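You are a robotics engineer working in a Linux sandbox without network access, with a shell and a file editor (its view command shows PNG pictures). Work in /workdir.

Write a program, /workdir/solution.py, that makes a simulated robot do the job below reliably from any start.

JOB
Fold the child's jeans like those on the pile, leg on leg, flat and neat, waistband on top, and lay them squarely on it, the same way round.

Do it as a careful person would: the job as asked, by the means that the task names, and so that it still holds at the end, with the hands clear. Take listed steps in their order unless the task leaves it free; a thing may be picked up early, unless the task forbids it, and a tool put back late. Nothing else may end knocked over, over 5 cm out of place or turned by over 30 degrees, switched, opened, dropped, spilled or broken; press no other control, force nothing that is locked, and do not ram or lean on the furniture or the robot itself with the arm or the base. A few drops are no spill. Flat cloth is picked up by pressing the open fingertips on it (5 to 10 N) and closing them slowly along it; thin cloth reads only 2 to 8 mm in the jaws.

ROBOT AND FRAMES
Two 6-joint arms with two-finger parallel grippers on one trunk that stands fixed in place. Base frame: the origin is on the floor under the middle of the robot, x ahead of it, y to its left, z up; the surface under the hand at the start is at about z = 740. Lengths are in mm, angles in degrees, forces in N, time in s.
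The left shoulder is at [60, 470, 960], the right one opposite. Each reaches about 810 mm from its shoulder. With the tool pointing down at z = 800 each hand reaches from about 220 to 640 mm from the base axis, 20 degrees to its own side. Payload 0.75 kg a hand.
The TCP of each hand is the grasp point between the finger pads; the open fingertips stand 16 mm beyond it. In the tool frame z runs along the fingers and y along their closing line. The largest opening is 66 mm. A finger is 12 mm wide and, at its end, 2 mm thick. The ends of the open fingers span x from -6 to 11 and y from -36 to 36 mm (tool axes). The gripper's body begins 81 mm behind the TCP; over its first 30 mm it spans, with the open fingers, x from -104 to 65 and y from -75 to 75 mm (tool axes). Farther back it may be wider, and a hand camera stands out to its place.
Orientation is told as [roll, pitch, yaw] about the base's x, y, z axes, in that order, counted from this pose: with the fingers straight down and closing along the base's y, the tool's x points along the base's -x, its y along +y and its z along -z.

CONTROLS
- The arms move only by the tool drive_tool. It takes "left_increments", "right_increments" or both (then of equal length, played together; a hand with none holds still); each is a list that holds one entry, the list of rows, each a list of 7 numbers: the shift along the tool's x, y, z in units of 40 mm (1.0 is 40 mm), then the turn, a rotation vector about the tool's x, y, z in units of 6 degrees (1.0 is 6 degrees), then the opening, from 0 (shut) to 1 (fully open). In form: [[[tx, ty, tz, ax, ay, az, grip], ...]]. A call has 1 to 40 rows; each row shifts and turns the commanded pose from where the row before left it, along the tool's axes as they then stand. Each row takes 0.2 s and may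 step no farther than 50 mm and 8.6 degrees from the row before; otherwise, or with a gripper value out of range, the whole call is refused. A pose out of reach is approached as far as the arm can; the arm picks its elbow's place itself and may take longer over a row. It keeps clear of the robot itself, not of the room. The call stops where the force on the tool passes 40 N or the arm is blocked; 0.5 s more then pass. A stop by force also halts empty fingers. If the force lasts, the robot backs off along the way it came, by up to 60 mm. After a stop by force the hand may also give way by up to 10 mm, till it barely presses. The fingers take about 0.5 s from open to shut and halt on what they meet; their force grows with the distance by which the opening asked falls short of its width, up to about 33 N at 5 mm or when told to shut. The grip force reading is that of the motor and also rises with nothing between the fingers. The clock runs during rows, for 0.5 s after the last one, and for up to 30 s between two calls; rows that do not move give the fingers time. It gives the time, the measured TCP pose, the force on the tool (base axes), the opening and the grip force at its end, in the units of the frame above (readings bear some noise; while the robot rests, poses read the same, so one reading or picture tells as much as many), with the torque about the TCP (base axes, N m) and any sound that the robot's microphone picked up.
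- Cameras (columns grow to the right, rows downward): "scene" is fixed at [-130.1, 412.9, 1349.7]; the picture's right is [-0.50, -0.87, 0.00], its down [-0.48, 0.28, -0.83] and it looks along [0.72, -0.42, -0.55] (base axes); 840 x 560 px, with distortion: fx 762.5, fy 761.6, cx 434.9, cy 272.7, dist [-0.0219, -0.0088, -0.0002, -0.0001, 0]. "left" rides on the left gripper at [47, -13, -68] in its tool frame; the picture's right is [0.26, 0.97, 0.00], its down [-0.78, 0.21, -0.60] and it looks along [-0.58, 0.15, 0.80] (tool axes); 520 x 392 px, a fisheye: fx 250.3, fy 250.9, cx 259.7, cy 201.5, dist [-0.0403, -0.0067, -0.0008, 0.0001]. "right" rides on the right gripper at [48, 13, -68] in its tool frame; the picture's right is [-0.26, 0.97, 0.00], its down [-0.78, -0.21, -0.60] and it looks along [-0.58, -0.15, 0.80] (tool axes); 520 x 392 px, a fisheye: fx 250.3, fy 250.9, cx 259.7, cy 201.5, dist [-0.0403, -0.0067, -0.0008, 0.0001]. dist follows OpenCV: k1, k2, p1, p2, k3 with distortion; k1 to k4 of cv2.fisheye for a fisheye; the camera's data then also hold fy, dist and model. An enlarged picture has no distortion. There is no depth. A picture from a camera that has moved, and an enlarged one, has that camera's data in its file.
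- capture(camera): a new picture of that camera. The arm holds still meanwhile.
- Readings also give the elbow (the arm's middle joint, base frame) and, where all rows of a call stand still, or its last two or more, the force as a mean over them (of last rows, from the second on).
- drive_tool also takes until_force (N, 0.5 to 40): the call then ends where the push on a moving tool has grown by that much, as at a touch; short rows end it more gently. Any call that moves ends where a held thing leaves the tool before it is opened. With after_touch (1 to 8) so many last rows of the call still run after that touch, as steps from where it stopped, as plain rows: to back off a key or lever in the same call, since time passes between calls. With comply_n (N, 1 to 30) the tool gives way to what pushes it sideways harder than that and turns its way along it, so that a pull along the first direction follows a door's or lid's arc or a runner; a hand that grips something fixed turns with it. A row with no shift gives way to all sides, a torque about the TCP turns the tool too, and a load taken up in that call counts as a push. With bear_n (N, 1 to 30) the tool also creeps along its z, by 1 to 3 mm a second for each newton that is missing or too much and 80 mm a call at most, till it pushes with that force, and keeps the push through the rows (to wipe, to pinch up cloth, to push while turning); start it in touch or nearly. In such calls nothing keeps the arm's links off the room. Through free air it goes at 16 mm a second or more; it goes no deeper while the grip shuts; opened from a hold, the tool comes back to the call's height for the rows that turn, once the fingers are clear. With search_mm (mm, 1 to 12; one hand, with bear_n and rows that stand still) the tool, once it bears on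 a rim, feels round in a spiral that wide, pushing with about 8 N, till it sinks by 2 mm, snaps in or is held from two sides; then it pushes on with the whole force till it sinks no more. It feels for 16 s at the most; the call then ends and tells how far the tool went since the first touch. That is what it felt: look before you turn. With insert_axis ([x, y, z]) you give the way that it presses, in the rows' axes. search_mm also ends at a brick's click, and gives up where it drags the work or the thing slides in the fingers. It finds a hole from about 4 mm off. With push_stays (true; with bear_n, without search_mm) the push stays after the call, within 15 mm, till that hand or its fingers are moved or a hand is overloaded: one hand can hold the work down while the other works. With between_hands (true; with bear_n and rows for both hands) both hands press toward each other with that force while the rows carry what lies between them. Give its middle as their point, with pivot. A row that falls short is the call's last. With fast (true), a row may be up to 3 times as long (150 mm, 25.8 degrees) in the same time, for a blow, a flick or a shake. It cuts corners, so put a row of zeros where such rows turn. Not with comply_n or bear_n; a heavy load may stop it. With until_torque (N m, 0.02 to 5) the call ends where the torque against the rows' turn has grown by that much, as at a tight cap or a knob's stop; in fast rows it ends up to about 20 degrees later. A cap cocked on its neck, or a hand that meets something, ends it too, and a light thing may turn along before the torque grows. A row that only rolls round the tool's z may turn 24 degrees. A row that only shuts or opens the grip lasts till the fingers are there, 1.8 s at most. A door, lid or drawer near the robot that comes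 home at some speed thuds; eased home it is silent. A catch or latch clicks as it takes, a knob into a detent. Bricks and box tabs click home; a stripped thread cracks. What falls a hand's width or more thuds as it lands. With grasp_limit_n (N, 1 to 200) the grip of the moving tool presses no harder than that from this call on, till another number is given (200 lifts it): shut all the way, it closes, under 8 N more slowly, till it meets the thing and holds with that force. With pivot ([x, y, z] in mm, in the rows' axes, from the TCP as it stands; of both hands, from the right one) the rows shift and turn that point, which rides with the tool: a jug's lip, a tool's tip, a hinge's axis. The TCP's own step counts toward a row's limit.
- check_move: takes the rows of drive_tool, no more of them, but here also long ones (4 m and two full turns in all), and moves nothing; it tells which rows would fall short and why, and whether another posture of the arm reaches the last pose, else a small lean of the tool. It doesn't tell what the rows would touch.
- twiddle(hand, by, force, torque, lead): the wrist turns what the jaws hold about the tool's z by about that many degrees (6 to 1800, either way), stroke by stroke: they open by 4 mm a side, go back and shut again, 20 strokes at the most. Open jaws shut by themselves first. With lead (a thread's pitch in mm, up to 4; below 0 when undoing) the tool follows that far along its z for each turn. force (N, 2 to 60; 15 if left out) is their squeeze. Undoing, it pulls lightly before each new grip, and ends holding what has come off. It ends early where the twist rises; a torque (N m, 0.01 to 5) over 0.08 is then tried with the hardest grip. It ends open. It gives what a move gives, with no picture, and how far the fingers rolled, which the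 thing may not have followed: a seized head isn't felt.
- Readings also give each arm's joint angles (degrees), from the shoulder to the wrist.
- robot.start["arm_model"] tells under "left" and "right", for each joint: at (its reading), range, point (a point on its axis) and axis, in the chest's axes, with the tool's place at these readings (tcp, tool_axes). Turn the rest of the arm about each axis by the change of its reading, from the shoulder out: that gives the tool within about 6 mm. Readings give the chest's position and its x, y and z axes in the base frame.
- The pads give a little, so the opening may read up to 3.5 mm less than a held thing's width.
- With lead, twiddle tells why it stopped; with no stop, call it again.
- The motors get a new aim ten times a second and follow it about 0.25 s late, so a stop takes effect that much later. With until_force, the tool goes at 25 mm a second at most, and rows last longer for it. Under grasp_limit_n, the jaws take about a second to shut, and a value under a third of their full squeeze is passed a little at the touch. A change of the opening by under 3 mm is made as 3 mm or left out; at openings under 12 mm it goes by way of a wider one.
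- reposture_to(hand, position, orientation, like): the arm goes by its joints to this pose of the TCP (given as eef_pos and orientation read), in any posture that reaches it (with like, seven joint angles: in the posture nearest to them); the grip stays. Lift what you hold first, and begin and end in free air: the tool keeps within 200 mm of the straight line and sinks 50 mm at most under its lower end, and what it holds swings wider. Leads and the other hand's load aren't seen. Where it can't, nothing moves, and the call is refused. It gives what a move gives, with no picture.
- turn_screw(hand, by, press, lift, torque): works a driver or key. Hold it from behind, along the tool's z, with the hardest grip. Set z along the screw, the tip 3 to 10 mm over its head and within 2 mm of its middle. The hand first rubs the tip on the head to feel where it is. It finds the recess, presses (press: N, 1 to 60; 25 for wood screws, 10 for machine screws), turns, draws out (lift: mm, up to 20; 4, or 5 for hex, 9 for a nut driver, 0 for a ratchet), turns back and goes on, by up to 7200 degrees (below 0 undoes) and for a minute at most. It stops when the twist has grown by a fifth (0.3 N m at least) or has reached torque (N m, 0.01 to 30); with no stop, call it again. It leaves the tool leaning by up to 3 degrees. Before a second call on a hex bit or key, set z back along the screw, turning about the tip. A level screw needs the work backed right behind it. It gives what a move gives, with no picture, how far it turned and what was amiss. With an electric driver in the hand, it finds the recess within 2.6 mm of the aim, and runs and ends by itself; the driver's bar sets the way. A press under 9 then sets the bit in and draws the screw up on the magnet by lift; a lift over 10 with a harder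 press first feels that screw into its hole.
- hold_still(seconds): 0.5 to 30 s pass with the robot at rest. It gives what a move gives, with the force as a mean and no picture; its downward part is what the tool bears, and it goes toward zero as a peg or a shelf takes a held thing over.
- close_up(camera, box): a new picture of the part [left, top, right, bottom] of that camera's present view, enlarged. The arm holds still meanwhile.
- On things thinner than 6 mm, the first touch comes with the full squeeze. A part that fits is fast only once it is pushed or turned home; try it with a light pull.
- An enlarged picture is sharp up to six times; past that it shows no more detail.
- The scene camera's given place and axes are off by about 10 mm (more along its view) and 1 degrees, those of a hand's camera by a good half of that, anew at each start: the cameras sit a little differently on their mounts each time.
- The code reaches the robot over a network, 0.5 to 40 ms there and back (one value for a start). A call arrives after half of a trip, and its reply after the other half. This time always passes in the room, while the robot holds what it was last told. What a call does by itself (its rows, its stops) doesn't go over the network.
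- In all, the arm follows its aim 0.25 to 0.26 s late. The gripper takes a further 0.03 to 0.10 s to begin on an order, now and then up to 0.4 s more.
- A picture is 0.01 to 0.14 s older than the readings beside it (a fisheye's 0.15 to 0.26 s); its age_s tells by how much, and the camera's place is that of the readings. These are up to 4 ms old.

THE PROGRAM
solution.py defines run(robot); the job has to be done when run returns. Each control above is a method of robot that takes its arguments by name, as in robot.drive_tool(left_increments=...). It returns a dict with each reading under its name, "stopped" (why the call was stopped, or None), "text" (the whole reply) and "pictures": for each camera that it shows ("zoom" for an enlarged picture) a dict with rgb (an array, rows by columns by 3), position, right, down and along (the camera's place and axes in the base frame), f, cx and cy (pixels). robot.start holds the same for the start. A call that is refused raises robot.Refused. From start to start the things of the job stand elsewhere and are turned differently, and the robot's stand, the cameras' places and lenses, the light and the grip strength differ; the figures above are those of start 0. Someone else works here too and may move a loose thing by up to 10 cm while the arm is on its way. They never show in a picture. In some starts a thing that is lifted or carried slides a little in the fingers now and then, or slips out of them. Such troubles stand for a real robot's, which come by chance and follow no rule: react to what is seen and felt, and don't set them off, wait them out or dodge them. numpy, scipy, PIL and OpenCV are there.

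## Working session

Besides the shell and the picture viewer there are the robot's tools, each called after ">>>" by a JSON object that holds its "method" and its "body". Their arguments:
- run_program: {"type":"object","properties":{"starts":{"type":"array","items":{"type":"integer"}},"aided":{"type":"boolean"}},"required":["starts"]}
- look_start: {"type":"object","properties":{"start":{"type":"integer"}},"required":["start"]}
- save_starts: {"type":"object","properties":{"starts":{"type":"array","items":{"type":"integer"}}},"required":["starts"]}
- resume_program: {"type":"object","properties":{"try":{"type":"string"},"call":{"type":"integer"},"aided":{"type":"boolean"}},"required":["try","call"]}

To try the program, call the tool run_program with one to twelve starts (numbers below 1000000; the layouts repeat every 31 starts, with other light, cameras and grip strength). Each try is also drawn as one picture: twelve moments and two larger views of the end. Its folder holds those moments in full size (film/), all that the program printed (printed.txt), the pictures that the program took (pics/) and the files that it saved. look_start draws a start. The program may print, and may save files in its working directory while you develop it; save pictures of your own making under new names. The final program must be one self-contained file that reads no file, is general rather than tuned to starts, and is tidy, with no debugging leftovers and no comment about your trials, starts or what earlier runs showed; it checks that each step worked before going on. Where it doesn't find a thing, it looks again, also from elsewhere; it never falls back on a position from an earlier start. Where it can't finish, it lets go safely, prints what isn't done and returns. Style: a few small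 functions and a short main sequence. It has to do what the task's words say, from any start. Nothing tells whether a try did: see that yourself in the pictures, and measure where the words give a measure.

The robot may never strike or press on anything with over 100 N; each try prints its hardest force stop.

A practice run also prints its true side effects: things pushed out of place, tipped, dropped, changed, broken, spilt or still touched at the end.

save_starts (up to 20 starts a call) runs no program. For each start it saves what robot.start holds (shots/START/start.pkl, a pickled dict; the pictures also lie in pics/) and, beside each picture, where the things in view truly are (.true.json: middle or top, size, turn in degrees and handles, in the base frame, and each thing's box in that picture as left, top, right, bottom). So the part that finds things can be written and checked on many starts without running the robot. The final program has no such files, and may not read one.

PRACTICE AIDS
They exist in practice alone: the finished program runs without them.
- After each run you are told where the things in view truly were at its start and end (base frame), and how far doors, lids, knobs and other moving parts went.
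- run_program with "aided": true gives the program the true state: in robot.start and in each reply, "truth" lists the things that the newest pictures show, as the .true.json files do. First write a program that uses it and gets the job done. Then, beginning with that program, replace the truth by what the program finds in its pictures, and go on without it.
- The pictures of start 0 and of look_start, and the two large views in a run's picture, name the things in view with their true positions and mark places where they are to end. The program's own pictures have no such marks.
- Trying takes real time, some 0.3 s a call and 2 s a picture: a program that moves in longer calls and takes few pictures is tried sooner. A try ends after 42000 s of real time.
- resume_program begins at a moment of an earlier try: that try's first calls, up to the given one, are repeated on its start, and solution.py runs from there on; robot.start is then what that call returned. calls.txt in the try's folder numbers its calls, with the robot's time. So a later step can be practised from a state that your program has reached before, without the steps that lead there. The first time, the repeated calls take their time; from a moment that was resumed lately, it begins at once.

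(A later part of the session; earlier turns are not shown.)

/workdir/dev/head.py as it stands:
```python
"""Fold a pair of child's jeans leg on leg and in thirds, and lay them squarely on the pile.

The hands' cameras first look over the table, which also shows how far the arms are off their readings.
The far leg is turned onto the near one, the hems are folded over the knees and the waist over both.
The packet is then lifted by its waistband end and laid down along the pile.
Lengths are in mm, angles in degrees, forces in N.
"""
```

```bash
cd /workdir; sed -n 520,1010p solution.py
```

```text
    pictures = []
    for swing in (-20, 20):
        poses = {}
        for hand, spot in spots.items():
            yaw = heading(arms.from_shoulder(hand, spot)) + swing
            for lean in range(24, -30, -3):
                poses[hand] = vec(*spot[:2], 1010) - (75 - 3.5 * lean) * bearing(yaw), tool(yaw, -lean, yaw)
                if arms.stretch(hand, *poses[hand]) < 560:
                    break
        pictures += look_from(arms, poses)
    return pictures


def survey(arms, aside):
    """Look over the whole table, measure the arms' errors if that is still needed, and find pile, jeans and wall."""
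    pictures = [arms.picture(h) for h in HANDS]
    for views in zip(*SURVEY.values()):
        pictures += look_from(arms, {h: arms.reachable(h, vec(x, y + aside, z), tool(yaw + aside / 3, lean))
                                     for h, (x, y, z, yaw, lean) in zip(HANDS, views)})
    if not arms.proven:
        errors, misfit = calibrate(pictures)
        check(np.median(misfit) < 0.15, "the pictures of the table don't agree")
        arms.correct(errors)
    pile = look_at_pile(arms, find_pile(pictures))
    beside_pile = [picture for picture in pictures if picture["position"][1] > pile.middle()[1] + 80]
    return pile, find_jeans(beside_pile, pile, -90), find_wall(pictures)


def look_at_pile(arms, guess):
    """The pile from above, with u running toward its waistband."""
    pictures = look_at(arms, {"right": guess.middle()})
    pile = find_pile(pictures)
    return Outline(pile.points, pile.direction - 180) if waistband_mark(pictures, pile) < 0.4 else pile


def look_at_jeans(arms, guess, pile):
    """Look at the jeans where they ought to lie, and again where they do if that is elsewhere."""
    for _ in range(3):
        middle = guess.middle()
        if guess.length > 1.5 * pile.length:
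            spots = {"left": guess.at(0.2 * guess.length, 0), "right": guess.at(0.8 * guess.length, 0)}
        else:
            spots = {"right": middle}
            arms.move({"left": (vec(400, max(middle[1], 0) + 250, 970), tool(-90))})
        guess = find_jeans(look_at(arms, spots), pile, guess.direction)
        if np.linalg.norm(guess.middle() - middle) < 70:
            return guess
    raise Trouble("the jeans don't stay where I look for them")


def look_at_free_end(arms, strip, pile):
    """The strip whose waist the left hand holds, placed by where the right hand sees its other end."""
    found = find_jeans(look_at(arms, {"right": strip.at(strip.length - 95, 0)}), pile, strip.direction)
    placed = strip.placed(found.at(found.length - strip.length, (strip.width - found.width) / 2), found.direction)
    check(abs(strip.place_of(placed.origin)[0]) < 60, "the strip isn't as long as it should be")
    return placed


def watch_pile(arms):
    """The pile as the left hand sees it from the side, which serves only to tell changes; None if it doesn't."""
    pictures = look_from(arms, {"left": WATCHING})
    with suppress(Trouble):
        return find_pile(pictures)


def follow_pile(pile, before, now):
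    """The pile, moved as far as two looks from the same place differ."""
    if not (before and now):
        return pile
    shift, swing = now.middle() - before.middle(), (now.direction - before.direction + 90) % 180 - 90
    if np.linalg.norm(shift) < 15 + size_gap(now, before):
        return pile
    direction = pile.direction + swing
    return pile.placed(pile.middle() + shift - pile.length / 2 * bearing(direction), direction)


# ---------------------------------------------------------------- gripping

HOVER = 32  # the height from which a pinch takes its last look
SCOOP_LEAN = 59  # flat enough for the lower fingertip to slide along the table
END_DEPTH, PACKET_DEPTH = 18, 36  # how far it slides under an end of the jeans and under the folded packet
SAG = {"left": 1.5, "right": 0.0}  # how far each arm sinks as it slides


def edge_beyond(picture, edge, outward, most):
    """How far beyond the expected point a picture shows the cloth's edge, with its dark openings."""
    out, side, _ = np.moveaxis(grid(np.arange(-most, most + 1), np.arange(-3, 4), 0), -1, 0)
    points = edge + out[..., None] * bearing(outward) + side[..., None] * bearing(outward + 90)
    denim, light, _ = sample(picture, points)[0].mean(axis=1).T
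    return np.sum((denim > 0.5) | (light < np.log(0.22 * picture["wood"][0]))) - most - 0.5


def edge_miss(picture, cloth, edge, outward, limit):
    """The same from close by, making sure that the cloth hasn't been moved."""
    miss = edge_beyond(picture, edge, outward, limit + 12)
    check(abs(miss) < limit and bare_share(picture, cloth) < 0.2, "the jeans aren't where I saw them")
    return miss


def touch_down(arms, aims, force):
    """Lower each hand over its aim, step by step, till a fingertip presses on the table."""
    for step in range(14):
        shifts = {}
        for hand, aim in aims.items():
            (tip, axes), missing = arms.pose(hand), force - arms.press(hand)
            height = tip[2] - HALF_OPENING * abs(axes[2, 1]) - TABLE
            if step < 2:
                shifts[hand] = (aim - tip) * [1, 1, 0] + ((16, 5)[step] - height) * UP
            elif height > 12 or missing > 0:
                shifts[hand] = -max(height - 5, 1.2 + 0.5 * missing) * UP
        if not shifts:
            return
        arms.shift(shifts, step=12)
    raise Trouble("the fingers don't get down to the table")


def check_hold(arms, hands, thickness=1.0):
    check(all(arms.width(hand) > thickness for hand in hands), "the cloth isn't in the fingers")


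def pinch_pose(arms, hand, spot, outward):
    """The open hand with its inner fingertip over a spot, leaning sideways as far as reach needs; None if it can't."""
    tip = spot + HALF_OPENING * bearing(outward) + HOVER * UP
    yaw = outward - 90 * np.sign(arms.from_shoulder(hand, tip) @ bearing(outward - 90))
    for lean in range(0, 43):
        if arms.stretch(hand, tip, tool(yaw, lean, yaw)) < MOST_STRETCH:
            return tip, tool(yaw, lean, yaw)
    return None


def try_pinch(arms, cloth, spots, force):
    """Press the open fingertips on the cloth's edge and shut them; return where the inner ones caught it."""
    hover = {h: pinch_pose(arms, h, *spots[h]) for h in spots}
    arms.move({h: [(tip + 50 * UP, axes), (tip, axes), (tip, axes)] for h, (tip, axes) in hover.items()},
              grips={h: 1.0 for h in spots})
    aims = {}
    for hand, (spot, outward) in spots.items():
        edge = spot + cloth.to_edge(spot, outward) * bearing(outward) + 6 * UP
        aims[hand] = hover[hand][0] + edge_miss(arms.picture(hand), cloth, edge, outward, 14) * bearing(outward)
    touch_down(arms, aims, force)
    held = {h: arms.pose(h)[0] - HALF_OPENING * bearing(outward) for h, (_, outward) in spots.items()}
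    paths = {h: [(arms.goal[h][0] - inward * bearing(outward), arms.goal[h][1]) for inward in np.linspace(12, 45, 11)]
             for h, (_, outward) in spots.items()}
    arms.follow(paths, {h: 0.0 for h in spots}, grasp_limit_n=25)
    return {h: at for h, at in held.items() if arms.width(h) > 1}


def pinch(arms, cloth, spots):
    """Pinch the cloth at each hand's (spot, outward heading), again with a hand that stays empty."""
    held = {}
    for force in (8, 9, 10):
        held.update(try_pinch(arms, cloth, {h: spot for h, spot in spots.items() if h not in held}, force))
        if len(held) == len(spots):
            return held
    raise Trouble("the fingers don't catch the cloth")


def scooping(hand, direction, lean):
    """The tool pointing toward a heading, one finger above the other."""
    return tool(direction + (90 if hand == "left" else -90), lean, direction)


def scoop_heading(hand, edge, inward, wall):
    """The heading nearest to inward that keeps the hand off the robot's body and the wrist off the wall."""
    for direction in inward + np.arange(0, 50, 2) * (-1 if hand == "left" else 1):
        axes = scooping(hand, direction, SCOOP_LEAN)
        wrist, camera = edge - WRIST_TO_TIP * axes[:, 2], edge + axes @ vec(65, 0, -100)
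        if min(wrist[0] - 55, camera[0]) > 190 and wrist[1] < wall - 25:
            return direction
    raise Trouble("there is no room for the hand at the end of the jeans")


def slide_under(arms, hand, to_cloth, under_cloth):
    """Push the lower fingertip along the table to the cloth and on under it, easing it up if it sticks."""
    arms.shift({hand: to_cloth + (SAG[hand] + 0.3 * (arms.press(hand) - 4)) * UP}, step=7)
    arms.shift({hand: under_cloth + (SAG[hand] + 3 + 0.2 * max(arms.press(hand) - 10, 0)) * UP}, step=7)


def draw_back(arms, hand, depth):
    """Open a hand that has scooped so deep and take it out from under the cloth."""
    tip, axes = arms.goal[hand]
    tip = tip - (depth + 22) * bearing(heading(axes[:, 2])) + 22 * UP
    arms.set_grip({hand: 1.0})
    arms.move({hand: [(tip, axes), (tip + 40 * UP, axes)]}, step=15)


def scoop(arms, hand, cloth, wall, depth, thickness):
    """Slide the lower finger so far under the hand's own end of the cloth and shut; return the (u, v) held."""
    u, outward = (25, cloth.direction + 180) if hand == "left" else (cloth.length - 25, cloth.direction)
    inside = cloth.at(u, cloth.middle_at(u)) - 35 * bearing(outward)
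    edge = inside + cloth.to_edge(inside, outward) * bearing(outward)
    direction = scoop_heading(hand, edge, outward + 180, wall)
    axes, ahead = scooping(hand, direction, SCOOP_LEAN), bearing(direction)
    sideways = (ahead @ cloth.across) * cloth.across
    edge -= (depth + 25) * sideways
    above = HALF_OPENING * axes[:, 1] * np.sign(axes[2, 1])
    ready = edge - 14 * ahead + above + 22 * UP
    approach = [(ready + 90 * UP, scooping(hand, direction, 35)), (ready + 40 * UP, axes), (ready, axes), (ready, axes)]
    arms.move({hand: approach})
    miss = edge_miss(arms.picture(hand), cloth, edge - 22 * cloth.across + 2 * UP, direction + 180, 32)
    touch_down(arms, {hand: edge - (miss + 8) * ahead + above}, 6)
    gap = (edge + above - arms.pose(hand)[0]) @ ahead - miss + 8
    slide_under(arms, hand, gap * ahead, depth * ahead)
    arms.set_grip({hand: 0.0}, grasp_limit_n=33)
    if arms.width(hand) < thickness:
        draw_back(arms, hand, depth)
        raise Trouble("the fingers didn't get round all the layers")
    return cloth.place_of(arms.pose(hand)[0] + miss * ahead - 14 * sideways)


def layer_left_behind(arms, hand):
    """Whether cloth still lies on the table under the shut fingers."""
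    tip, axes = arms.pose(hand)
    ahead, aside = bearing(heading(axes[:, 2])), bearing(heading(axes[:, 0]))
    points = tip * [1, 1, 0] + grid(range(-15, -7), range(-7, -2), TABLE + 1) @ [ahead, aside, UP]
    return sample(arms.picture(hand), points)[0][..., 0].mean() > 0.4


def scoop_end(arms, hand, strip, wall, thickness):
    """Scoop up the hand's end of the strip, anew if its lowest layer stays behind; return the (u, v) held."""
    for _ in range(4):
        held = scoop(arms, hand, strip, wall, END_DEPTH, thickness)
        if not layer_left_behind(arms, hand):
            return held
        draw_back(arms, hand, END_DEPTH)
    return scoop(arms, hand, strip, wall, END_DEPTH, thickness)


def let_go(arms, hands):
    arms.set_grip({h: 1.0 for h in hands})
    arms.move({h: arms.reachable(h, arms.goal[h][0] + 90 * UP, arms.goal[h][1]) for h in hands}, step=30)


def back_off(arms, hands):
    """Set down whatever these hands hold, let go and bring them back up."""
    for hand in hands:
        with suppress(Trouble, arms.robot.Refused):
            if arms.grip[hand] < 1 < arms.width(hand):
                arms.shift({hand: (TABLE + 25 - arms.pose(hand)[0][2]) * UP}, step=15, until_force=15)
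    with suppress(Trouble, arms.robot.Refused):
        let_go(arms, hands)
    for hand in hands:
        with suppress(arms.robot.Refused):
            arms.go_home(hand)


# ---------------------------------------------------------------- folding

HEM_ROOM = 165  # what the right hand needs between the hems and the pile
LANE_Y, WAIST_Y = 375, 470  # where the waist lies for the second and the third fold
BEND = 26  # the length of cloth that the fold at the waist takes up
# The way of the closing fingers' flanks and the camera's housing, from the fingertips, and the room that each needs.
HAND_BULK = [(vec(0, y, -52), 30) for y in np.linspace(-57, 57, 7)] + [(vec(60, 13, -90), 14)]


def clear_of_pile(tip, axes, pile):
    """Whether a hand that comes down from this hover keeps off the pile."""
    for part, margin in HAND_BULK:
        point = tip - HOVER * UP + axes @ part
        beside = np.linalg.norm(pile.points[:, :2] - point[:2], axis=1).min()
        if np.hypot(beside, max(point[2] - PILE_TOP, 0)) < margin:
            return False
    return True


def first_within_reach(arms, hand, spots, pile):
    """The first (spot, outward heading) where the hand can pinch without touching the pile; None if there is none."""
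    for spot, outward in spots:
        pose = pinch_pose(arms, hand, spot, outward)
        if pose and clear_of_pile(*pose, pile):
            return spot, outward
    return None


def far_leg_spots(arms, jeans, pile):
    """Where to pinch the far leg: at its hip, and across its hem's corner or else a little way up the seam."""
    across = jeans.direction + 90
    hip = jeans.at(85, jeans.to_edge(jeans.at(85, 0), across) - 25)
    corner = jeans.points[np.argmax(jeans.points @ bearing(across - 45))] - 29 * bearing(across - 45) + TABLE * UP
    ways = sorted((up * np.sin(np.radians(slant)) + 0.25 * abs(slant - 45), up, slant)
                  for up in (0, 10, 20, 30) for slant in range(20, 75, 5))
    spots = {"left": [(hip, across + slant) for slant in range(18, 70, 5)],
             "right": [(corner - up * jeans.along, across - slant) for _, up, slant in ways]}
    return {hand: first_within_reach(arms, hand, spots[hand], pile) for hand in HANDS}


def make_room(arms, jeans, pile, wall):
    """Draw the open jeans a little away from the pile; return both as they lie then."""
    waist = scoop(arms, "left", jeans, wall, END_DEPTH, 0.5)
    jeans = draw_by_waist(arms, jeans, waist, 62, wall - 115)  # the hand has to fit behind the waist again
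    let_go(arms, ["left"])
    pile = look_at_pile(arms, pile)
    return look_at_jeans(arms, jeans, pile), pile


def fold_leg_on_leg(arms, jeans, pile):
    """Turn the far leg over onto the near one; return where the strip ought to lie."""
    spots = far_leg_spots(arms, jeans, pile)
    check(all(spots.values()), "I can't get at the far leg")
    held = pinch(arms, jeans, spots)
    arms.proven = True
    paths = {h: [] for h in HANDS}
    for hand in HANDS:
        (u, v), axes = jeans.place_of(held[hand]), arms.goal[hand][1]
        upright, slant = turn_between(axes, tool(yaw_of(axes))), spots[hand][1] - jeans.direction - 90
        for share in np.arange(1, 17) / 16:
            side, rise = np.cos(np.pi * share), np.sin(np.pi * share)
            if hand == "left":
                height = 0.92 * v * rise + 6 + 19 * share ** 2
                tip = jeans.at(u + 8 * rise - 4 * share, v * side + 16 * share, height)
            else:
                height = np.interp(side, [-1, -0.8, 0, 0.55, 0.9, 1], [25, 58, 138, 109, 47, 6])
                tip = jeans.at(u - 8 * rise + 2 * share, v * side - 3 * share, height)
            swing = np.radians(-2 * slant) * np.clip((share - 0.15) / 0.65, 0, 1)
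            paths[hand].append(arms.reachable(hand, tip, turn(swing * UP) @ turn(0.45 * share * upright) @ axes))
    arms.follow(paths)
    arms.settle({h: path[-1] for h, path in paths.items()})
    check_hold(arms, HANDS)
    let_go(arms, HANDS)
    return jeans.placed(jeans.at(0, -jeans.width / 4), jeans.direction)


def turn_over(arms, hand, cloth, end, height):
    """Carry the end that a hand holds in an arc to a point, mirroring the tool's yaw as the cloth turns; let go."""
    start, axes = arms.goal[hand]
    swing = turn_between(axes, tool(2 * (cloth.direction + 90) - yaw_of(axes)))
    path = []
    for share in np.linspace(0, 1, int(np.linalg.norm(end - start) / 21))[1:]:
        tip = start + (end - start) * (1 - np.cos(np.pi * share)) / 2 + height * np.sin(np.pi * share) * UP
        path.append(arms.reachable(hand, tip, turn(swing * min(1, 1.3 * share)) @ axes))
    arms.follow({hand: path})
    arms.settle({hand: path[-1]})
    check_hold(arms, [hand])
    let_go(arms, [hand])


def draw_by_waist(arms, strip, waist, distance, wall):
    """Draw the cloth so far to the left as the wall allows, in line with its middle so that it doesn't turn."""
    tip, axes = arms.goal["left"]
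    line, upright = strip.at(*waist) - strip.at(290, -10), tool(yaw_of(axes))
    pull = line * max(min(distance, wall - 65 - tip[1]), 0) / line[1]
    arms.move({"left": [(tip + 3 * UP, upright), (tip + 3 * UP + pull, upright)]}, step=20)
    check_hold(arms, ["left"])
    return strip.placed(strip.origin + pull, strip.direction)


def take_hems(arms, strip, pile, wall):
    """Scoop up the hems while the left hand keeps the waist; return the strip as it lies and the (u, v) held."""
    for tries_left in (2, 1, 0):
        try:
            strip = look_at_free_end(arms, strip, pile)
            return strip, scoop_end(arms, "right", strip, wall, 2.5)
        except Trouble as trouble:
            check(tries_left, trouble)
            back_off(arms, ["right"])


def fold_hems(arms, strip, waist, pile, wall):
    """Stretch the strip out in front of the robot and fold its hems over the knees; return the doubled strip."""
    u, v = strip.place_of(pile.points)
    room = np.min(u[np.abs(v - strip.middle_at(strip.length - 25)) < 125], initial=np.inf) - strip.length
    strip = draw_by_waist(arms, strip, waist, max(HEM_ROOM - room, 5), wall)
    strip, (u, v) = take_hems(arms, strip, pile, wall)
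    lane = strip.placed(vec(np.clip(strip.middle()[0], 360, 395), LANE_Y, 0), -90)
    square = turn(np.radians(lane.direction - strip.direction) * UP)
    tip, raised = arms.goal["right"][0], tool(yaw_of(arms.goal["right"][1]), 25, strip.direction + 180)
    left_way = [arms.goal["left"], (lane.at(*waist, 30), square @ arms.goal["left"][1])]
    right_way = [(tip + 65 * UP - 10 * strip.along, raised), (lane.at(u - 20, v, 95), square @ raised)]
    arms.move({"left": left_way, "right": right_way}, step=25)
    check_hold(arms, HANDS)
    lane.length = 2 * pile.length + BEND
    turn_over(arms, "right", lane, lane.at(2 * lane.length - u, v - 1, 26), 55)
    return lane


def fold_waist(arms, strip, waist, pile, wall):
    """Draw the doubled strip clear of the pile and lay its waistband on the fold of the hems."""
    u, v = waist
    strip = draw_by_waist(arms, strip, waist, WAIST_Y - u - arms.goal["left"][0][1], wall)
    strip = look_at_free_end(arms, strip, pile)
    arms.move({"right": (vec(400, -230, 1000), tool(20))})
    turn_over(arms, "left", strip, strip.at(strip.length - u + 2, v - 3, 38), 135)
    return pile.placed(strip.at(strip.length - pile.length, 0), strip.direction)


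def fold_in_thirds(arms, strip, pile, wall):
    """Fold the hems over the knees, unless that is done, and the waist over both; return where that ought to lie."""
    waist = scoop_end(arms, "left", strip, wall, 3.0)
    if strip.length > 2.45 * pile.length:
        strip = fold_hems(arms, strip, waist, pile, wall)
    return fold_waist(arms, strip, waist, pile, wall)


# ---------------------------------------------------------------- laying it on the pile

TWIST, SWAY = 2.5, 6  # how far the hanging packet turns in the fingers and swings aside


def lift_packet(arms, packet, pile, wall):
    """Take the packet by its waistband end and let it hang in front of the pile; return the (u, v) held."""
    behind = arms.reachable("left", packet.at(-130, 0, 230), tool(packet.direction))
    fold = packet.at(0, 0, 8), packet.direction + 180
    before = edge_beyond(look_from(arms, {"left": behind})[0], *fold, 50)
    u, v = scoop(arms, "right", packet, wall, PACKET_DEPTH, 10)
    pushed = edge_beyond(arms.picture("left"), *fold, 50) - before
    u += np.clip(pushed, 0, PACKET_DEPTH)  # as far as the finger has pushed the packet, it holds less of it
    tip, inward, high = arms.pose("right")[0], packet.direction + 180, PILE_TOP + u + 30
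    before_pile = vec(min(pile.origin[0], 290), pile.origin[1], high)
    way = [(tip + 50 * UP + 20 * packet.along, scooping("right", inward, 50)),
           (tip + 140 * UP + 80 * packet.along, scooping("right", inward, 30)),
           (tip * [1, 1, 0] + 170 * packet.along + high * UP, scooping("right", inward + 30, 0)),
           (before_pile, scooping("right", max(pile.direction, 0) + 180, 0))]
    arms.move({"right": [arms.reachable("right", *pose) for pose in way],
               "left": [arms.goal["left"]] * 2 + [(vec(400, 120, 1000), tool(-85, 20, -85)), WATCHING]}, step=28)
    check_hold(arms, ["right"], 8)
    return u, v


def lay_on_pile(arms, packet, pile, u, v):
    """Set the lower end of the packet, held at (u, v), on the pile's first edge and lay it down along the pile."""
    pile = pile.placed(pile.origin + SWAY * pile.across, pile.direction - TWIST)
    top, near, back = PILE_TOP - TABLE, (pile.length - packet.length) / 2 + 4, pile.direction + 180
    last_axes = arms.reachable("right", pile.at(near + u, v, top + 28), scooping("right", back, 45))[1]
    reach = u - np.interp(-last_axes[:, 2] @ pile.along, [0, 0.5], [22, 11])  # an upright hand takes up more cloth
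    path = [arms.reachable("right", pile.at(near + reach * np.sin(angle), v, top + 28 + (u - 43) * np.cos(angle)),
                           scooping("right", back, np.degrees(angle) / 2)) for angle in np.linspace(0, np.pi / 2, 15)]
    arms.move({"right": (path[0][0] + 40 * UP, path[0][1])}, step=25)
    arms.move({"right": path[0]}, step=20)
    arms.follow({"right": path[1:]})
    arms.settle({"right": path[-1]})
    check_hold(arms, ["right"], 8)


def slide_out(arms, pile):
    """Open the right hand and draw its lower finger out from under the jeans on the pile."""
    arms.shift({"right": 10 * UP}, step=4, grips={"right": 0.6})
    tip, back = arms.goal["right"][0], pile.direction + 180
    way = [arms.reachable("right", tip + out * pile.along + up * UP, scooping("right", back, lean))
           for out, up, lean in ((45, 30, 25), (65, 100, 10))]
    arms.move({"right": way}, step=15)
    arms.set_grip({"right": 1.0})


def overhang(arms, pile):
    """Look how far the jeans on the pile stand over its edges."""
    patches = denim_patches(look_at(arms, {"right": pile.middle()}), PILE_TOP + 33, 100)
    check(patches, "I don't see the jeans on the pile")
    u, v = pile.place_of(min(patches, key=lambda patch: patch[:, 1].mean()))
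    first, last = np.percentile(u, [1, 99])
    return max(-first, last - pile.length, np.percentile(np.abs(v), 98) - pile.width / 2)


# ---------------------------------------------------------------- the job

def fold_and_stack(arms, aside):
    """Look how far the jeans are folded and do the rest; return how far they stand over the pile's edges."""
    pile, jeans, wall = survey(arms, aside)
    if legs_apart(jeans):
        if not far_leg_spots(arms, jeans, pile)["right"]:
            jeans, pile = make_room(arms, jeans, pile, wall)
        jeans = fold_leg_on_leg(arms, jeans, pile)
    jeans = look_at_jeans(arms, jeans, pile)
    check(jeans.width < 1.3 * pile.width, "the jeans don't lie leg on leg")
    if jeans.length > 1.5 * pile.length:
        jeans = fold_in_thirds(arms, jeans, pile, wall)
    pile, watched = look_at_pile(arms, pile), watch_pile(arms)
    jeans = look_at_jeans(arms, jeans, pile)
    check(size_gap(jeans, pile) < 50, "the folded jeans aren't the size of those on the pile")
    held = lift_packet(arms, jeans, pile, wall)
    pile = follow_pile(pile, watched, watch_pile(arms))
    lay_on_pile(arms, jeans, pile, *held)
    slide_out(arms, pile)
    return overhang(arms, pile)


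def run(robot):
    arms = Arms(robot)
    for aside in (0, 25, -25, 12, -12):
        try:
            over = fold_and_stack(arms, aside)
            print("Done" if over < 20 else f"Not done: the jeans stand {over:.0f} mm over the pile's edge")
            return
        except (Trouble, robot.Refused, ValueError) as trouble:
            print("Trouble:", trouble)
            back_off(arms, HANDS)
    print("Not done: the jeans aren't folded and on the pile")
```

```bash
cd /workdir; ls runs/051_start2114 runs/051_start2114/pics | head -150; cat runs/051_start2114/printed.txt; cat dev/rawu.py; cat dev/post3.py
```

```text
runs/051_start2114:
calls.txt
film
film.png
pics
printed.txt
solution.py

runs/051_start2114/pics:
000_left.json
000_left.png
000_right.json
000_right.png
000_scene.json
000_scene.png
001_left.json
001_left.png
002_right.json
002_right.png
004_left.json
004_left.png
005_right.json
005_right.png
007_left.json
007_left.png
008_right.json
008_right.png
011_left.json
011_left.png
012_right.json
012_right.png
014_left.json
014_left.png
015_right.json
015_right.png
018_left.json
018_left.png
019_right.json
019_right.png
021_left.json
021_left.png
022_right.json
022_right.png
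025_right.json
025_right.png
027_right.json
027_right.png
030_left.json
030_left.png
031_right.json
031_right.png
045_left.json
045_left.png
046_right.json
046_right.png
048_left.json
048_left.png
049_right.json
049_right.png
052_left.json
052_left.png
061_left.json
061_left.png
065_right.json
065_right.png
067_right.json
067_right.png
070_right.json
070_right.png
079_right.json
079_right.png
089_right.json
089_right.png
091_right.json
091_right.png
099_right.json
099_right.png
102_right.json
102_right.png
104_left.json
104_left.png
108_right.json
108_right.png
110_right.json
110_right.png
112_left.json
112_left.png
115_right.json
115_right.png
125_left.json
125_left.png
129_left.json
129_left.png
139_right.json
139_right.png
142_right.json
142_right.png
Done
# rawu.py DIR from to cols W: raw pictures of an unaided try
import sys,glob,cv2,numpy as np,os
d,a,b,cols,W=sys.argv[1],*map(int,sys.argv[2:6]); ims=[]
for f in sorted(glob.glob(f'/workdir/runs/{d}/pics/*.png')):
    n=os.path.basename(f)
    if a<=int(n[:3])<=b and 'scene' not in n:
        im=cv2.imread(f); im=np.clip(im*(185/np.percentile(im,92)),0,255).astype(np.uint8); im=cv2.resize(im,(W,W*392//520),interpolation=cv2.INTER_CUBIC); cv2.putText(im,n[:-4],(5,20),0,.6,(0,255,255),2); ims.append(im)
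while len(ims)%cols: ims.append(ims[0]*0)
cv2.imwrite('/workdir/view/a.png',np.vstack([np.hstack(ims[i:i+cols]) for i in range(0,len(ims),cols)]))
from post2 import *
D=[]
for run in ('036','038','039','040','041','042'):
  for d in sorted(glob.glob(f'/workdir/runs/{run}_*')):
    try: S=pickle.load(open(d+'/log.pkl','rb'))
    except Exception: continue
    for p in S['pics']:
        if p['tag'] in ('waist','hem','room') and 'tip' in p and p['tip'][0][2]<TABLE+38 and abs(np.degrees(np.arccos(-p['tip'][1][2,2]))-59)<4:
            p['rgb']=cv2.imdecode(p.pop('jpg'),1); prep(p); g=p['rgb'].mean(2)
            if max(g[235:275,200:235].mean(),g[235:275,295:330].mean())<0.5*p['wood'][0]:
                p['start']=run+'/'+d.split('start')[-1]; D.append(p)
for p in Q: prep(p)
first=set()
for p in Q:
    p['true']=p['again'] and not (p['start'] in (2069,2072) and p['start'] in first)
    if p['again']: first.add(p['start'])
for p in D: p['true']=share(p,*OLD)>0.4
A=Q+D
for p in A: p['map']=sample(p,pts(p,(-40,-5),(-12,20)))[0][...,0]
M=np.array([p['map'] for p in A]); T=np.array([p['true'] for p in A]); print(len(A),T.sum())
R=[]
for a in range(-34,-14):
  for n in (6,8,10,12):
    for b in range(-8,8):
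      for m in (5,7,9):
        if a+n>-5: continue
        s=M[:,a+40:a+40+n,b+12:b+12+m].mean((1,2)); R.append((s[T].min()-s[~T].max(),s[T].min(),s[~T].max(),a,a+n,b,b+m))
for r in sorted(R)[::-1][:15]: print(np.round(r,2).tolist())
NEW=eval(sys.argv[1]) if len(sys.argv)>1 else (lambda r:((r[3],r[4]),(r[5],r[6])))(max(R))
for p in A: p['n']=share(p,*NEW); p['s']=share(p,*OLD)
S=sorted([p for p in A if not p['true']],key=lambda p:p['n'])[-16:]+sorted([p for p in A if p['true']],key=lambda p:p['n'])[:24]
sheet([draw(p,(OLD,NEW),f"{p['s']:.2f} {p['n']:.2f} {'T' if p['true'] else ''}") for p in S],8)
```

```bash
cd /workdir; cut -c1-260 runs/051_start2114/calls.txt | sed -n 55,100p; ls dev; cat dev/build.sh dev/final.sh
```

```text
55 65.8 s capture
56 67.7 s drive_tool
57 67.8 s capture
58 72.1 s drive_tool
59 72.1 s capture
60 73.1 s drive_tool
61 73.8 s drive_tool
62 74.5 s drive_tool
63 75.3 s drive_tool
64 76.4 s drive_tool
65 77.5 s drive_tool
66 78.7 s drive_tool
67 78.7 s capture
68 82.0 s drive_tool
69 84.5 s drive_tool
70 85.2 s drive_tool
71 86.4 s drive_tool
72 87.7 s drive_tool
73 89.5 s drive_tool
74 91.4 s drive_tool
75 91.4 s capture
76 93.4 s drive_tool
77 93.4 s capture
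78 95.7 s drive_tool
79 99.8 s drive_tool
80 100.6 s drive_tool
81 101.7 s drive_tool
82 103.0 s drive_tool
83 104.8 s drive_tool
84 104.8 s capture
85 106.8 s drive_tool
86 106.9 s capture
87 110.3 s drive_tool
88 110.3 s capture
89 112.9 s drive_tool
90 115.5 s drive_tool
91 115.5 s capture
92 117.5 s drive_tool
93 117.5 s capture
94 118.8 s drive_tool
95 118.8 s capture
96 122.8 s drive_tool
97 122.8 s capture
98 123.8 s drive_tool
99 124.5 s drive_tool
100 125.2 s drive_tool
ba.py
back.py
bias.py
build.sh
cc.py
clear.py
clear2.py
clear3.py
clear4.py
core.py
core_021.py
core_047.py
core_e13.py
dbg.py
e0.py
e0b.py
e1.py
e10.py
e11.py
e12.py
e13.py
e14.py
e15.py
e16.py
e17.py
e2.py
e3.py
e4.py
e5.py
e6.py
e7.py
e8.py
e9.py
edge.py
ends.py
ev.py
ev2.py
ev3.py
f2.py
far.py
final.sh
flap.py
grid.py
hang.py
hangw.py
hc.py
head.py
hemfold.py
hp.py
j2.py
jam.py
jam2.py
job.py
job_020.py
job_021.py
job_022.py
job_023.py
job_024.py
job_025.py
job_027.py
job_030.py
job_033.py
job_034.py
job_038.py
job_043.py
job_047.py
job_e11.py
job_e13.py
judge.py
keys.py
kin.py
lay.py
layouts.py
legs.py
lib0.py
lib1.py
mark.py
mock.py
mos.py
optc.py
pe.py
pk.py
post.py
post2.py
post3.py
post4.py
push.py
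pv.py
pv2.py
raw.py
rawu.py
res.py
sc.py
score.py
see.py
see_021.py
see_e13.py
sheet.py
show.py
slide.py
solution_024.py
solution_029.py
solution_037.py
solution_043.py
solution_047.py
solution_050.py
st.py
state.py
sv.py
swerve.py
swerve2.py
t1.py
t2.py
t3.py
t4.py
t5.py
t6.py
t7.py
t8.py
t9.py
topu.py
vis.py
#!/bin/bash
# build.sh eN [state] -> solution.py
cd /workdir; python3 - > dev/keys.py <<'P'
import glob,pickle
K={}
for f in glob.glob('shots/*/start.pkl'):
    s=pickle.load(open(f,'rb')); K[(s['left_eef_pos'][0],s['right_eef_pos'][0])]=int(f.split('/')[1])
print('\nKEYS =',K)
P
cat dev/core.py dev/see.py dev/job.py dev/dbg.py dev/keys.py ${2:+dev/state.py} dev/$1.py > solution.py; python3 -c "import solution" && echo built; date
#!/bin/bash
cd /workdir; cat dev/head.py dev/core.py dev/see.py dev/job.py | grep -v '# dev$' > solution.py; python3 -c "import solution" && echo built; wc -l solution.py; awk 'length>120{print FILENAME": "FNR": "length}' solution.py; date
```

```bash
cd /workdir/dev; python3 rawu.py 051_start2114 65 104 4 480; cat hang.py; cat post.py; cat post2.py; cat e16.py e17.py; cat dbg.py
```

```text
# hang.py RUNS : is the bottom layer left on the table after the hem scoop?
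from show import *
import re
exec(open('see.py').read())
ims=[]
for run in sys.argv[1].split(','):
  for d in sorted(glob.glob(f'/workdir/runs/{run}_*'),key=lambda d:int(d.split('start')[-1])):
    try: S=pickle.load(open(d+'/log.pkl','rb'))
    except Exception: continue
    txt=open(d+'/log.txt').read()
    if '== fold2' not in txt: continue
    m=re.findall(r'right scooped (\S+) (\S+) swerve (\S+) w (\S+)',txt[:txt.index('== fold2')])[-1]
    p=[p for p in S['pics'] if p['tag']=='hem'][-1]; p['rgb']=cv2.imdecode(p.pop('jpg'),1); prep(p)
    tip,axes=p['tip']; ahead=axes[:,2]*[1,1,0]; ahead/=np.linalg.norm(ahead); side=axes[:,0]*[1,1,0]; side/=np.linalg.norm(side)
    a,b,_=np.moveaxis(grid(np.arange(-22,-11),np.arange(3,14),0),-1,0)
    P=tip*[1,1,0]+(TABLE+1)*UP+a[...,None]*ahead+b[...,None]*side
    L=sample(p,P)[0]; share=L[...,0].mean()
    im=(np.clip(p['rgb']/np.percentile(p['rgb'],96),0,1)**0.7*235).astype(np.uint8)
    px=project(p,P,p['error']); 
    for q in (px[0,0],px[0,-1],px[-1,0],px[-1,-1]): cv2.circle(im,tuple(q.astype(int).tolist()),2,(255,0,0),-1)
    im=im[20:240,70:290].copy(); s=int(d.split('start')[-1])
    cv2.putText(im,f'{run} {s} L{s%31} sw{float(m[2]):.0f}',(3,12),0,.42,(255,255,0),1); cv2.putText(im,f'{share:.2f} w{m[3]}',(3,212),0,.5,(255,255,0),1)
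    ims.append((share,im))
print([round(float(s),2) for s in sorted(s for s,_ in ims)])
sheet([i for _,i in sorted(ims,key=lambda t:t[0])],9)
# post.py : all pictures taken after an end scoop in the unaided runs -> /tmp/post.pkl
from show import *
import json
exec(open('see.py').read())
MOUNT={'left':(vec(47,-13,-68),[[0.26,0.97,0],[-0.78,0.21,-0.60],[-0.58,0.15,0.80]]),'right':(vec(48,13,-68),[[-0.26,0.97,0],[-0.78,-0.21,-0.60],[-0.58,-0.15,0.80]])}
def rd(f,hand):
    p=json.load(open(f[:-4]+'.json')); p={k:(np.array(v) if isinstance(v,list) else v) for k,v in p.items()}
    p['rgb']=cv2.imread(f)[...,::-1].copy(); p['hand']=hand; p['error']=np.zeros(6); p['file']=f
    return p
def nominal(p,hand):
    q=dict(p); M=Rotation.from_matrix(np.transpose(MOUNT[hand][1])).as_matrix()
    axes=scooping(hand,0,59); tip=vec(400,0,TABLE+H[hand]); tcp=tip-axes@TIP
    q['position']=tcp+axes@MOUNT[hand][0]; q['right'],q['down'],q['along']=(axes@M).T
    q['tool']=(tcp,axes); q['tip']=(tip,axes); q['motions']=np.hstack([np.zeros((6,6)),block_diag(axes,axes)]); return q
def scooping(hand,direction,lean): return tool(direction+(90 if hand=='left' else -90),lean,direction)
H={'left':30.5,'right':31}
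out=[]
for run in ('043','044','045'):
  for d in sorted(glob.glob(f'/workdir/runs/{run}_*')):
    for hand in HANDS:
        P=[rd(f,hand) for f in sorted(glob.glob(d+f'/pics/*_{hand}.png'))[1:]]
        wood=np.median([wood_colour(p) for p in P[:9]],axis=0)
        mean,_=errors_from_fingertips([nominal(p,hand) for p in P[:7]])
        for i,p in enumerate(P):
            g=p['rgb'].mean(2); shut=max(g[235:275,200:235].mean(),g[235:275,295:330].mean())<0.5*wood[0]
            if p['position'][2]<870 and abs(p['right'][2])>0.7 and shut:
                q=nominal(p,hand); q['error']=q['motions']@mean; q['wood']=wood; q['start']=int(d.split('start')[-1])
                n=P[i+1] if i+1<len(P) else None
                q['again']=bool(n is not None and n['position'][2]<880 and abs(n['right'][2])>0.7 and np.linalg.norm(n['position']-p['position'])<70)
                out.append(q)
pickle.dump(out,open('/tmp/post.pkl','wb'))
print(len(out),[(q['start'],q['hand']) for q in out if q['again']])
from show import *
exec(open('see.py').read())
Q=pickle.load(open('/tmp/post.pkl','rb'))
def pts(p,a,b):
    tip,axes=p['tip']; ahead,aside=bearing(heading(axes[:,2])),bearing(heading(axes[:,0]))
    return tip*[1,1,0]+grid(range(*a),range(*b),TABLE+1)@[ahead,aside,UP]
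def share(p,a,b): return sample(p,pts(p,a,b))[0][...,0].mean()
def draw(p,boxes,txt):
    im=(np.clip(p['rgb']/np.percentile(p['rgb'],96),0,1)**0.6*235).astype(np.uint8)
    for (a,b),c in zip(boxes,((255,0,0),(0,255,0))):
        px=project(p,pts(p,a,b),p['error']); cv2.polylines(im,[np.array([px[0,0],px[0,-1],px[-1,-1],px[-1,0]]).astype(np.int32)],True,c,1)
    if p['hand']=='left': im=im[:,::-1]
    im=im[40:270,60:290].copy(); cv2.putText(im,f"{p['start']} {p['hand'][0]} {'AGAIN' if p.get('again') else ''}",(3,12),0,.45,(255,255,0),1); cv2.putText(im,txt,(3,222),0,.5,(255,255,0),1); return im
OLD=((-22,-11),(3,14))
if __name__=='__main__':
    NEW=eval(sys.argv[1])
    for p in Q: prep(p); p['s']=share(p,*OLD); p['n']=share(p,*NEW)
    S=sorted([p for p in Q if p['again'] or p['s']>0.03 or p['n']>0.03],key=lambda p:p['s'])
    print(len(Q),len(S))
    sheet([draw(p,(OLD,NEW),f"{p['s']:.2f} {p['n']:.2f}") for p in S][-40:],8)
VAR = {}
def once(name): return False
class Finished(Exception): pass
_left = layer_left_behind
def layer_left_behind(arms, hand):
    r = _left(arms, hand); note("LEFT?", r); return r
def take_hems(arms, strip, pile, wall):
    tag("hem"); strip = look_at_free_end(arms, strip, pile)
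    for k in range(5):
        try:
            scoop(arms, "right", strip, wall, END_DEPTH, 2.5); layer_left_behind(arms, "right"); draw_back(arms, "right", END_DEPTH)
        except Trouble as trouble:
            note("HEM TROUBLE", trouble); arms.picture("right"); scene(arms); back_off(arms, ["right"]); strip = look_at_free_end(arms, strip, pile)
    raise Finished()
VAR = {}
def once(name): return False
class Finished(Exception): pass
SPLIT = True
def scoop(arms, hand, cloth, wall, depth, thickness):
    u, outward = (25, cloth.direction + 180) if hand == "left" else (cloth.length - 25, cloth.direction)
    inside = cloth.at(u, cloth.middle_at(u)) - 35 * bearing(outward)
    edge = inside + cloth.to_edge(inside, outward) * bearing(outward)
    direction = scoop_heading(hand, edge, outward + 180, wall)
    axes, ahead = scooping(hand, direction, SCOOP_LEAN), bearing(direction)
    sideways = (ahead @ cloth.across) * cloth.across
    edge -= (depth + 25) * sideways
    above = HALF_OPENING * axes[:, 1] * np.sign(axes[2, 1])
    ready = edge - 14 * ahead + above + 22 * UP
    approach = [(ready + 90 * UP, scooping(hand, direction, 35)), (ready + 40 * UP, axes), (ready, axes), (ready, axes)]
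    arms.move({hand: approach})
    miss = edge_miss(arms.picture(hand), cloth, edge - 22 * cloth.across + 2 * UP, direction + 180, 32)
    touch_down(arms, {hand: edge - (miss + 8) * ahead + above}, 6)
    f0 = arms.reply[hand + "_wrist_force"][2]; p0 = arms.pose(hand)[0]
    tip = arms.goal[hand][0] + (0.3 * (f0 - 4) + SAG[hand]) * UP
    gap = (edge + above - arms.pose(hand)[0]) @ ahead - miss + 8
    note("KIND", hand, SCOOP_LEAN, SPLIT, "f0", f0, "gap", gap)
    if SPLIT:
        arms.move({hand: (tip + gap * ahead, axes)}, step=7)
        f1 = arms.reply[hand + "_wrist_force"][2]
        note("MID", "f1", f1, "lag", gap - (arms.pose(hand)[0] - p0) @ ahead)
        rise = 3 + SAG[hand] + 0.2 * max(f1 - 10, 0)
        arms.move({hand: (tip + (gap + depth) * ahead + rise * UP, axes)}, step=7)
    else:
        arms.move({hand: [(tip + gap * ahead, axes), (tip + (gap + depth) * ahead + (3 + SAG[hand]) * UP, axes)]}, step=7)
    arms.set_grip({hand: 0.0}, grasp_limit_n=33)
    note("W", arms.width(hand))
    if arms.width(hand) < thickness:
        draw_back(arms, hand, depth)
        raise Trouble("the fingers didn't get round all the layers")
    return cloth.place_of(arms.pose(hand)[0] + miss * ahead - 14 * sideways)
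_left = layer_left_behind
def layer_left_behind(arms, hand):
    r = _left(arms, hand); note("LEFT?", r); return r
def take_hems(arms, strip, pile, wall):
    global SPLIT, SCOOP_LEAN
    tag("hem"); strip = look_at_free_end(arms, strip, pile)
    first = int(arms.robot.start['left_eef_pos'][0] * 10) % 3
    for k in range(9):
        SCOOP_LEAN, SPLIT = [(59, False), (59, True), (61.5, True)][(first + k) % 3]
        try:
            scoop(arms, "right", strip, wall, END_DEPTH, 2.5); layer_left_behind(arms, "right"); draw_back(arms, "right", END_DEPTH)
        except Trouble as trouble:
            note("HEM TROUBLE", trouble); back_off(arms, ["right"]); strip = look_at_free_end(arms, strip, pile)
    raise Finished()


# ================================================================ dev harness
import pickle, traceback, time
np.set_printoptions(suppress=True, linewidth=250, precision=1)
SAVE = {"pics": [], "marks": {}, "seen": []}
def log(*a):
    with open('log.txt', 'a') as f: print(*[round(float(x), 1) if isinstance(x, (float, np.floating)) else x for x in a], file=f)
def note(*a): log('  >', *a)
def seen(name, o):
    SAVE['seen'].append((name, SAVE.get('tag'), dict(o.__dict__)))
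    log('  > SEEN', name, 'origin', o.origin[:2], 'dir', o.direction, 'L', o.length, 'W', o.width)
class Proxy:
    def __init__(s, robot):
        s.r = robot; s.start = robot.start; s.Refused = robot.Refused; s.things = {}; s.n = 0; s.last_drive = 0; s.note(robot.start)
    def note(s, rep):
        tr = rep.get('truth')
        if tr:
            for t in (tr['things'] if isinstance(tr, dict) else tr):
                if t['name'] == 'folded jeans' and t['centre'][2] < 770: continue
                old = s.things.get(t['name']); s.things[t['name']] = t
                if t['name'] == 'folded jeans' and (old is None or np.abs(np.array(old['centre']) - t['centre']).max() > 1.5): log('      truth pile', t['centre'], t['yaw'])
                if t['name'] == 'small jeans' and (old is None or np.abs(np.array(old['own_corners']) - t['own_corners']).max() > 1.5):
                    log('      truth own', np.array(t['own_corners']).astype(int).tolist(), 'box', np.array(t['corners']).astype(int)[:, :2].tolist(), 'top', t['top_z'], 'neck', t.get('neck'))
    def __getattr__(s, name):
        def call(**kw):
            rep = getattr(s.r, name)(**kw); s.n += 1; s.note(rep); s.last_drive = s.n if name == 'drive_tool' else s.last_drive; return rep
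        return call
_follow, _picture = Arms.follow, Arms.picture
def follow(self, paths, grips=None, **options):
    want = {h: p[-1] for h, p in paths.items()}
    try: _follow(self, paths, grips, **options)
    finally: report(self, want)
def report(self, want):
    r = self.reply
    for h, (tip, axes) in want.items():
        at, held = self.pose(h)
        log(f"#{self.robot.n} t={r['t']:.1f} {h[0]} goal={tip.round().astype(int).tolist()} off={(at-tip).round().astype(int).tolist()} ang={np.degrees(np.linalg.norm(turn_between(axes,held))):.0f} F={np.round(r[h+'_wrist_force']).astype(int).tolist()} w={r[h+'_width']}")
    for l in r['text'].split('\n'):
        if l and not l.startswith(('left_', 'right_', 'chest', 't:', 'left joints', 'right joints', 'stops so far', 'hardest press')): log('   !!', l[:260])
def picture(self, hand):
    p = _picture(self, hand); p['tag'] = SAVE.get('tag', ''); p['t'] = self.reply['t']; p['truth'] = dict(self.robot.things); p['tip'] = self.pose(hand); SAVE['pics'].append(p); SAVE['errors'] = self.errors; return p
Arms.follow, Arms.picture = follow, picture
_init = Arms.__init__
def init(self, robot):
    _init(self, robot); ARMS.append(self); SAVE['arm_model'] = robot.start['arm_model']
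Arms.__init__, ARMS = init, []
def tag(name):
    SAVE['tag'] = name; log('==', name)
    if ARMS:
        a = ARMS[-1]
        SAVE.setdefault('states', {})[name] = dict(call=a.robot.last_drive, command=dict(a.command), goal=dict(a.goal), grip=dict(a.grip), tcp={h: a.reading(h)[0] for h in HANDS}, seen={n: o for n, t, o in SAVE['seen']})
def scene(arms, box=None):
    rep = arms.robot.close_up(camera='scene', box=box) if box else arms.robot.capture(camera='scene')
    SAVE.setdefault('scenes', []).append((SAVE.get('tag'), cv2.imencode('.jpg', next(iter(rep['pictures'].values()))['rgb'])[1]))
main = run
def run(robot):
    key = robot.start['left_eef_pos'][0], robot.start['right_eef_pos'][0]
    start = KEYS.get(key); globals().update(VAR.get(start, {})); log('start', start, VAR.get(start))
    try:
        main(Proxy(robot))
    except Exception:
        log(traceback.format_exc())
    for p in SAVE['pics']: p.pop('layers', None); p['jpg'] = cv2.imencode('.jpg', p.pop('rgb'), [1, 96])[1]
    pickle.dump(SAVE, open('log.pkl', 'wb'))
```

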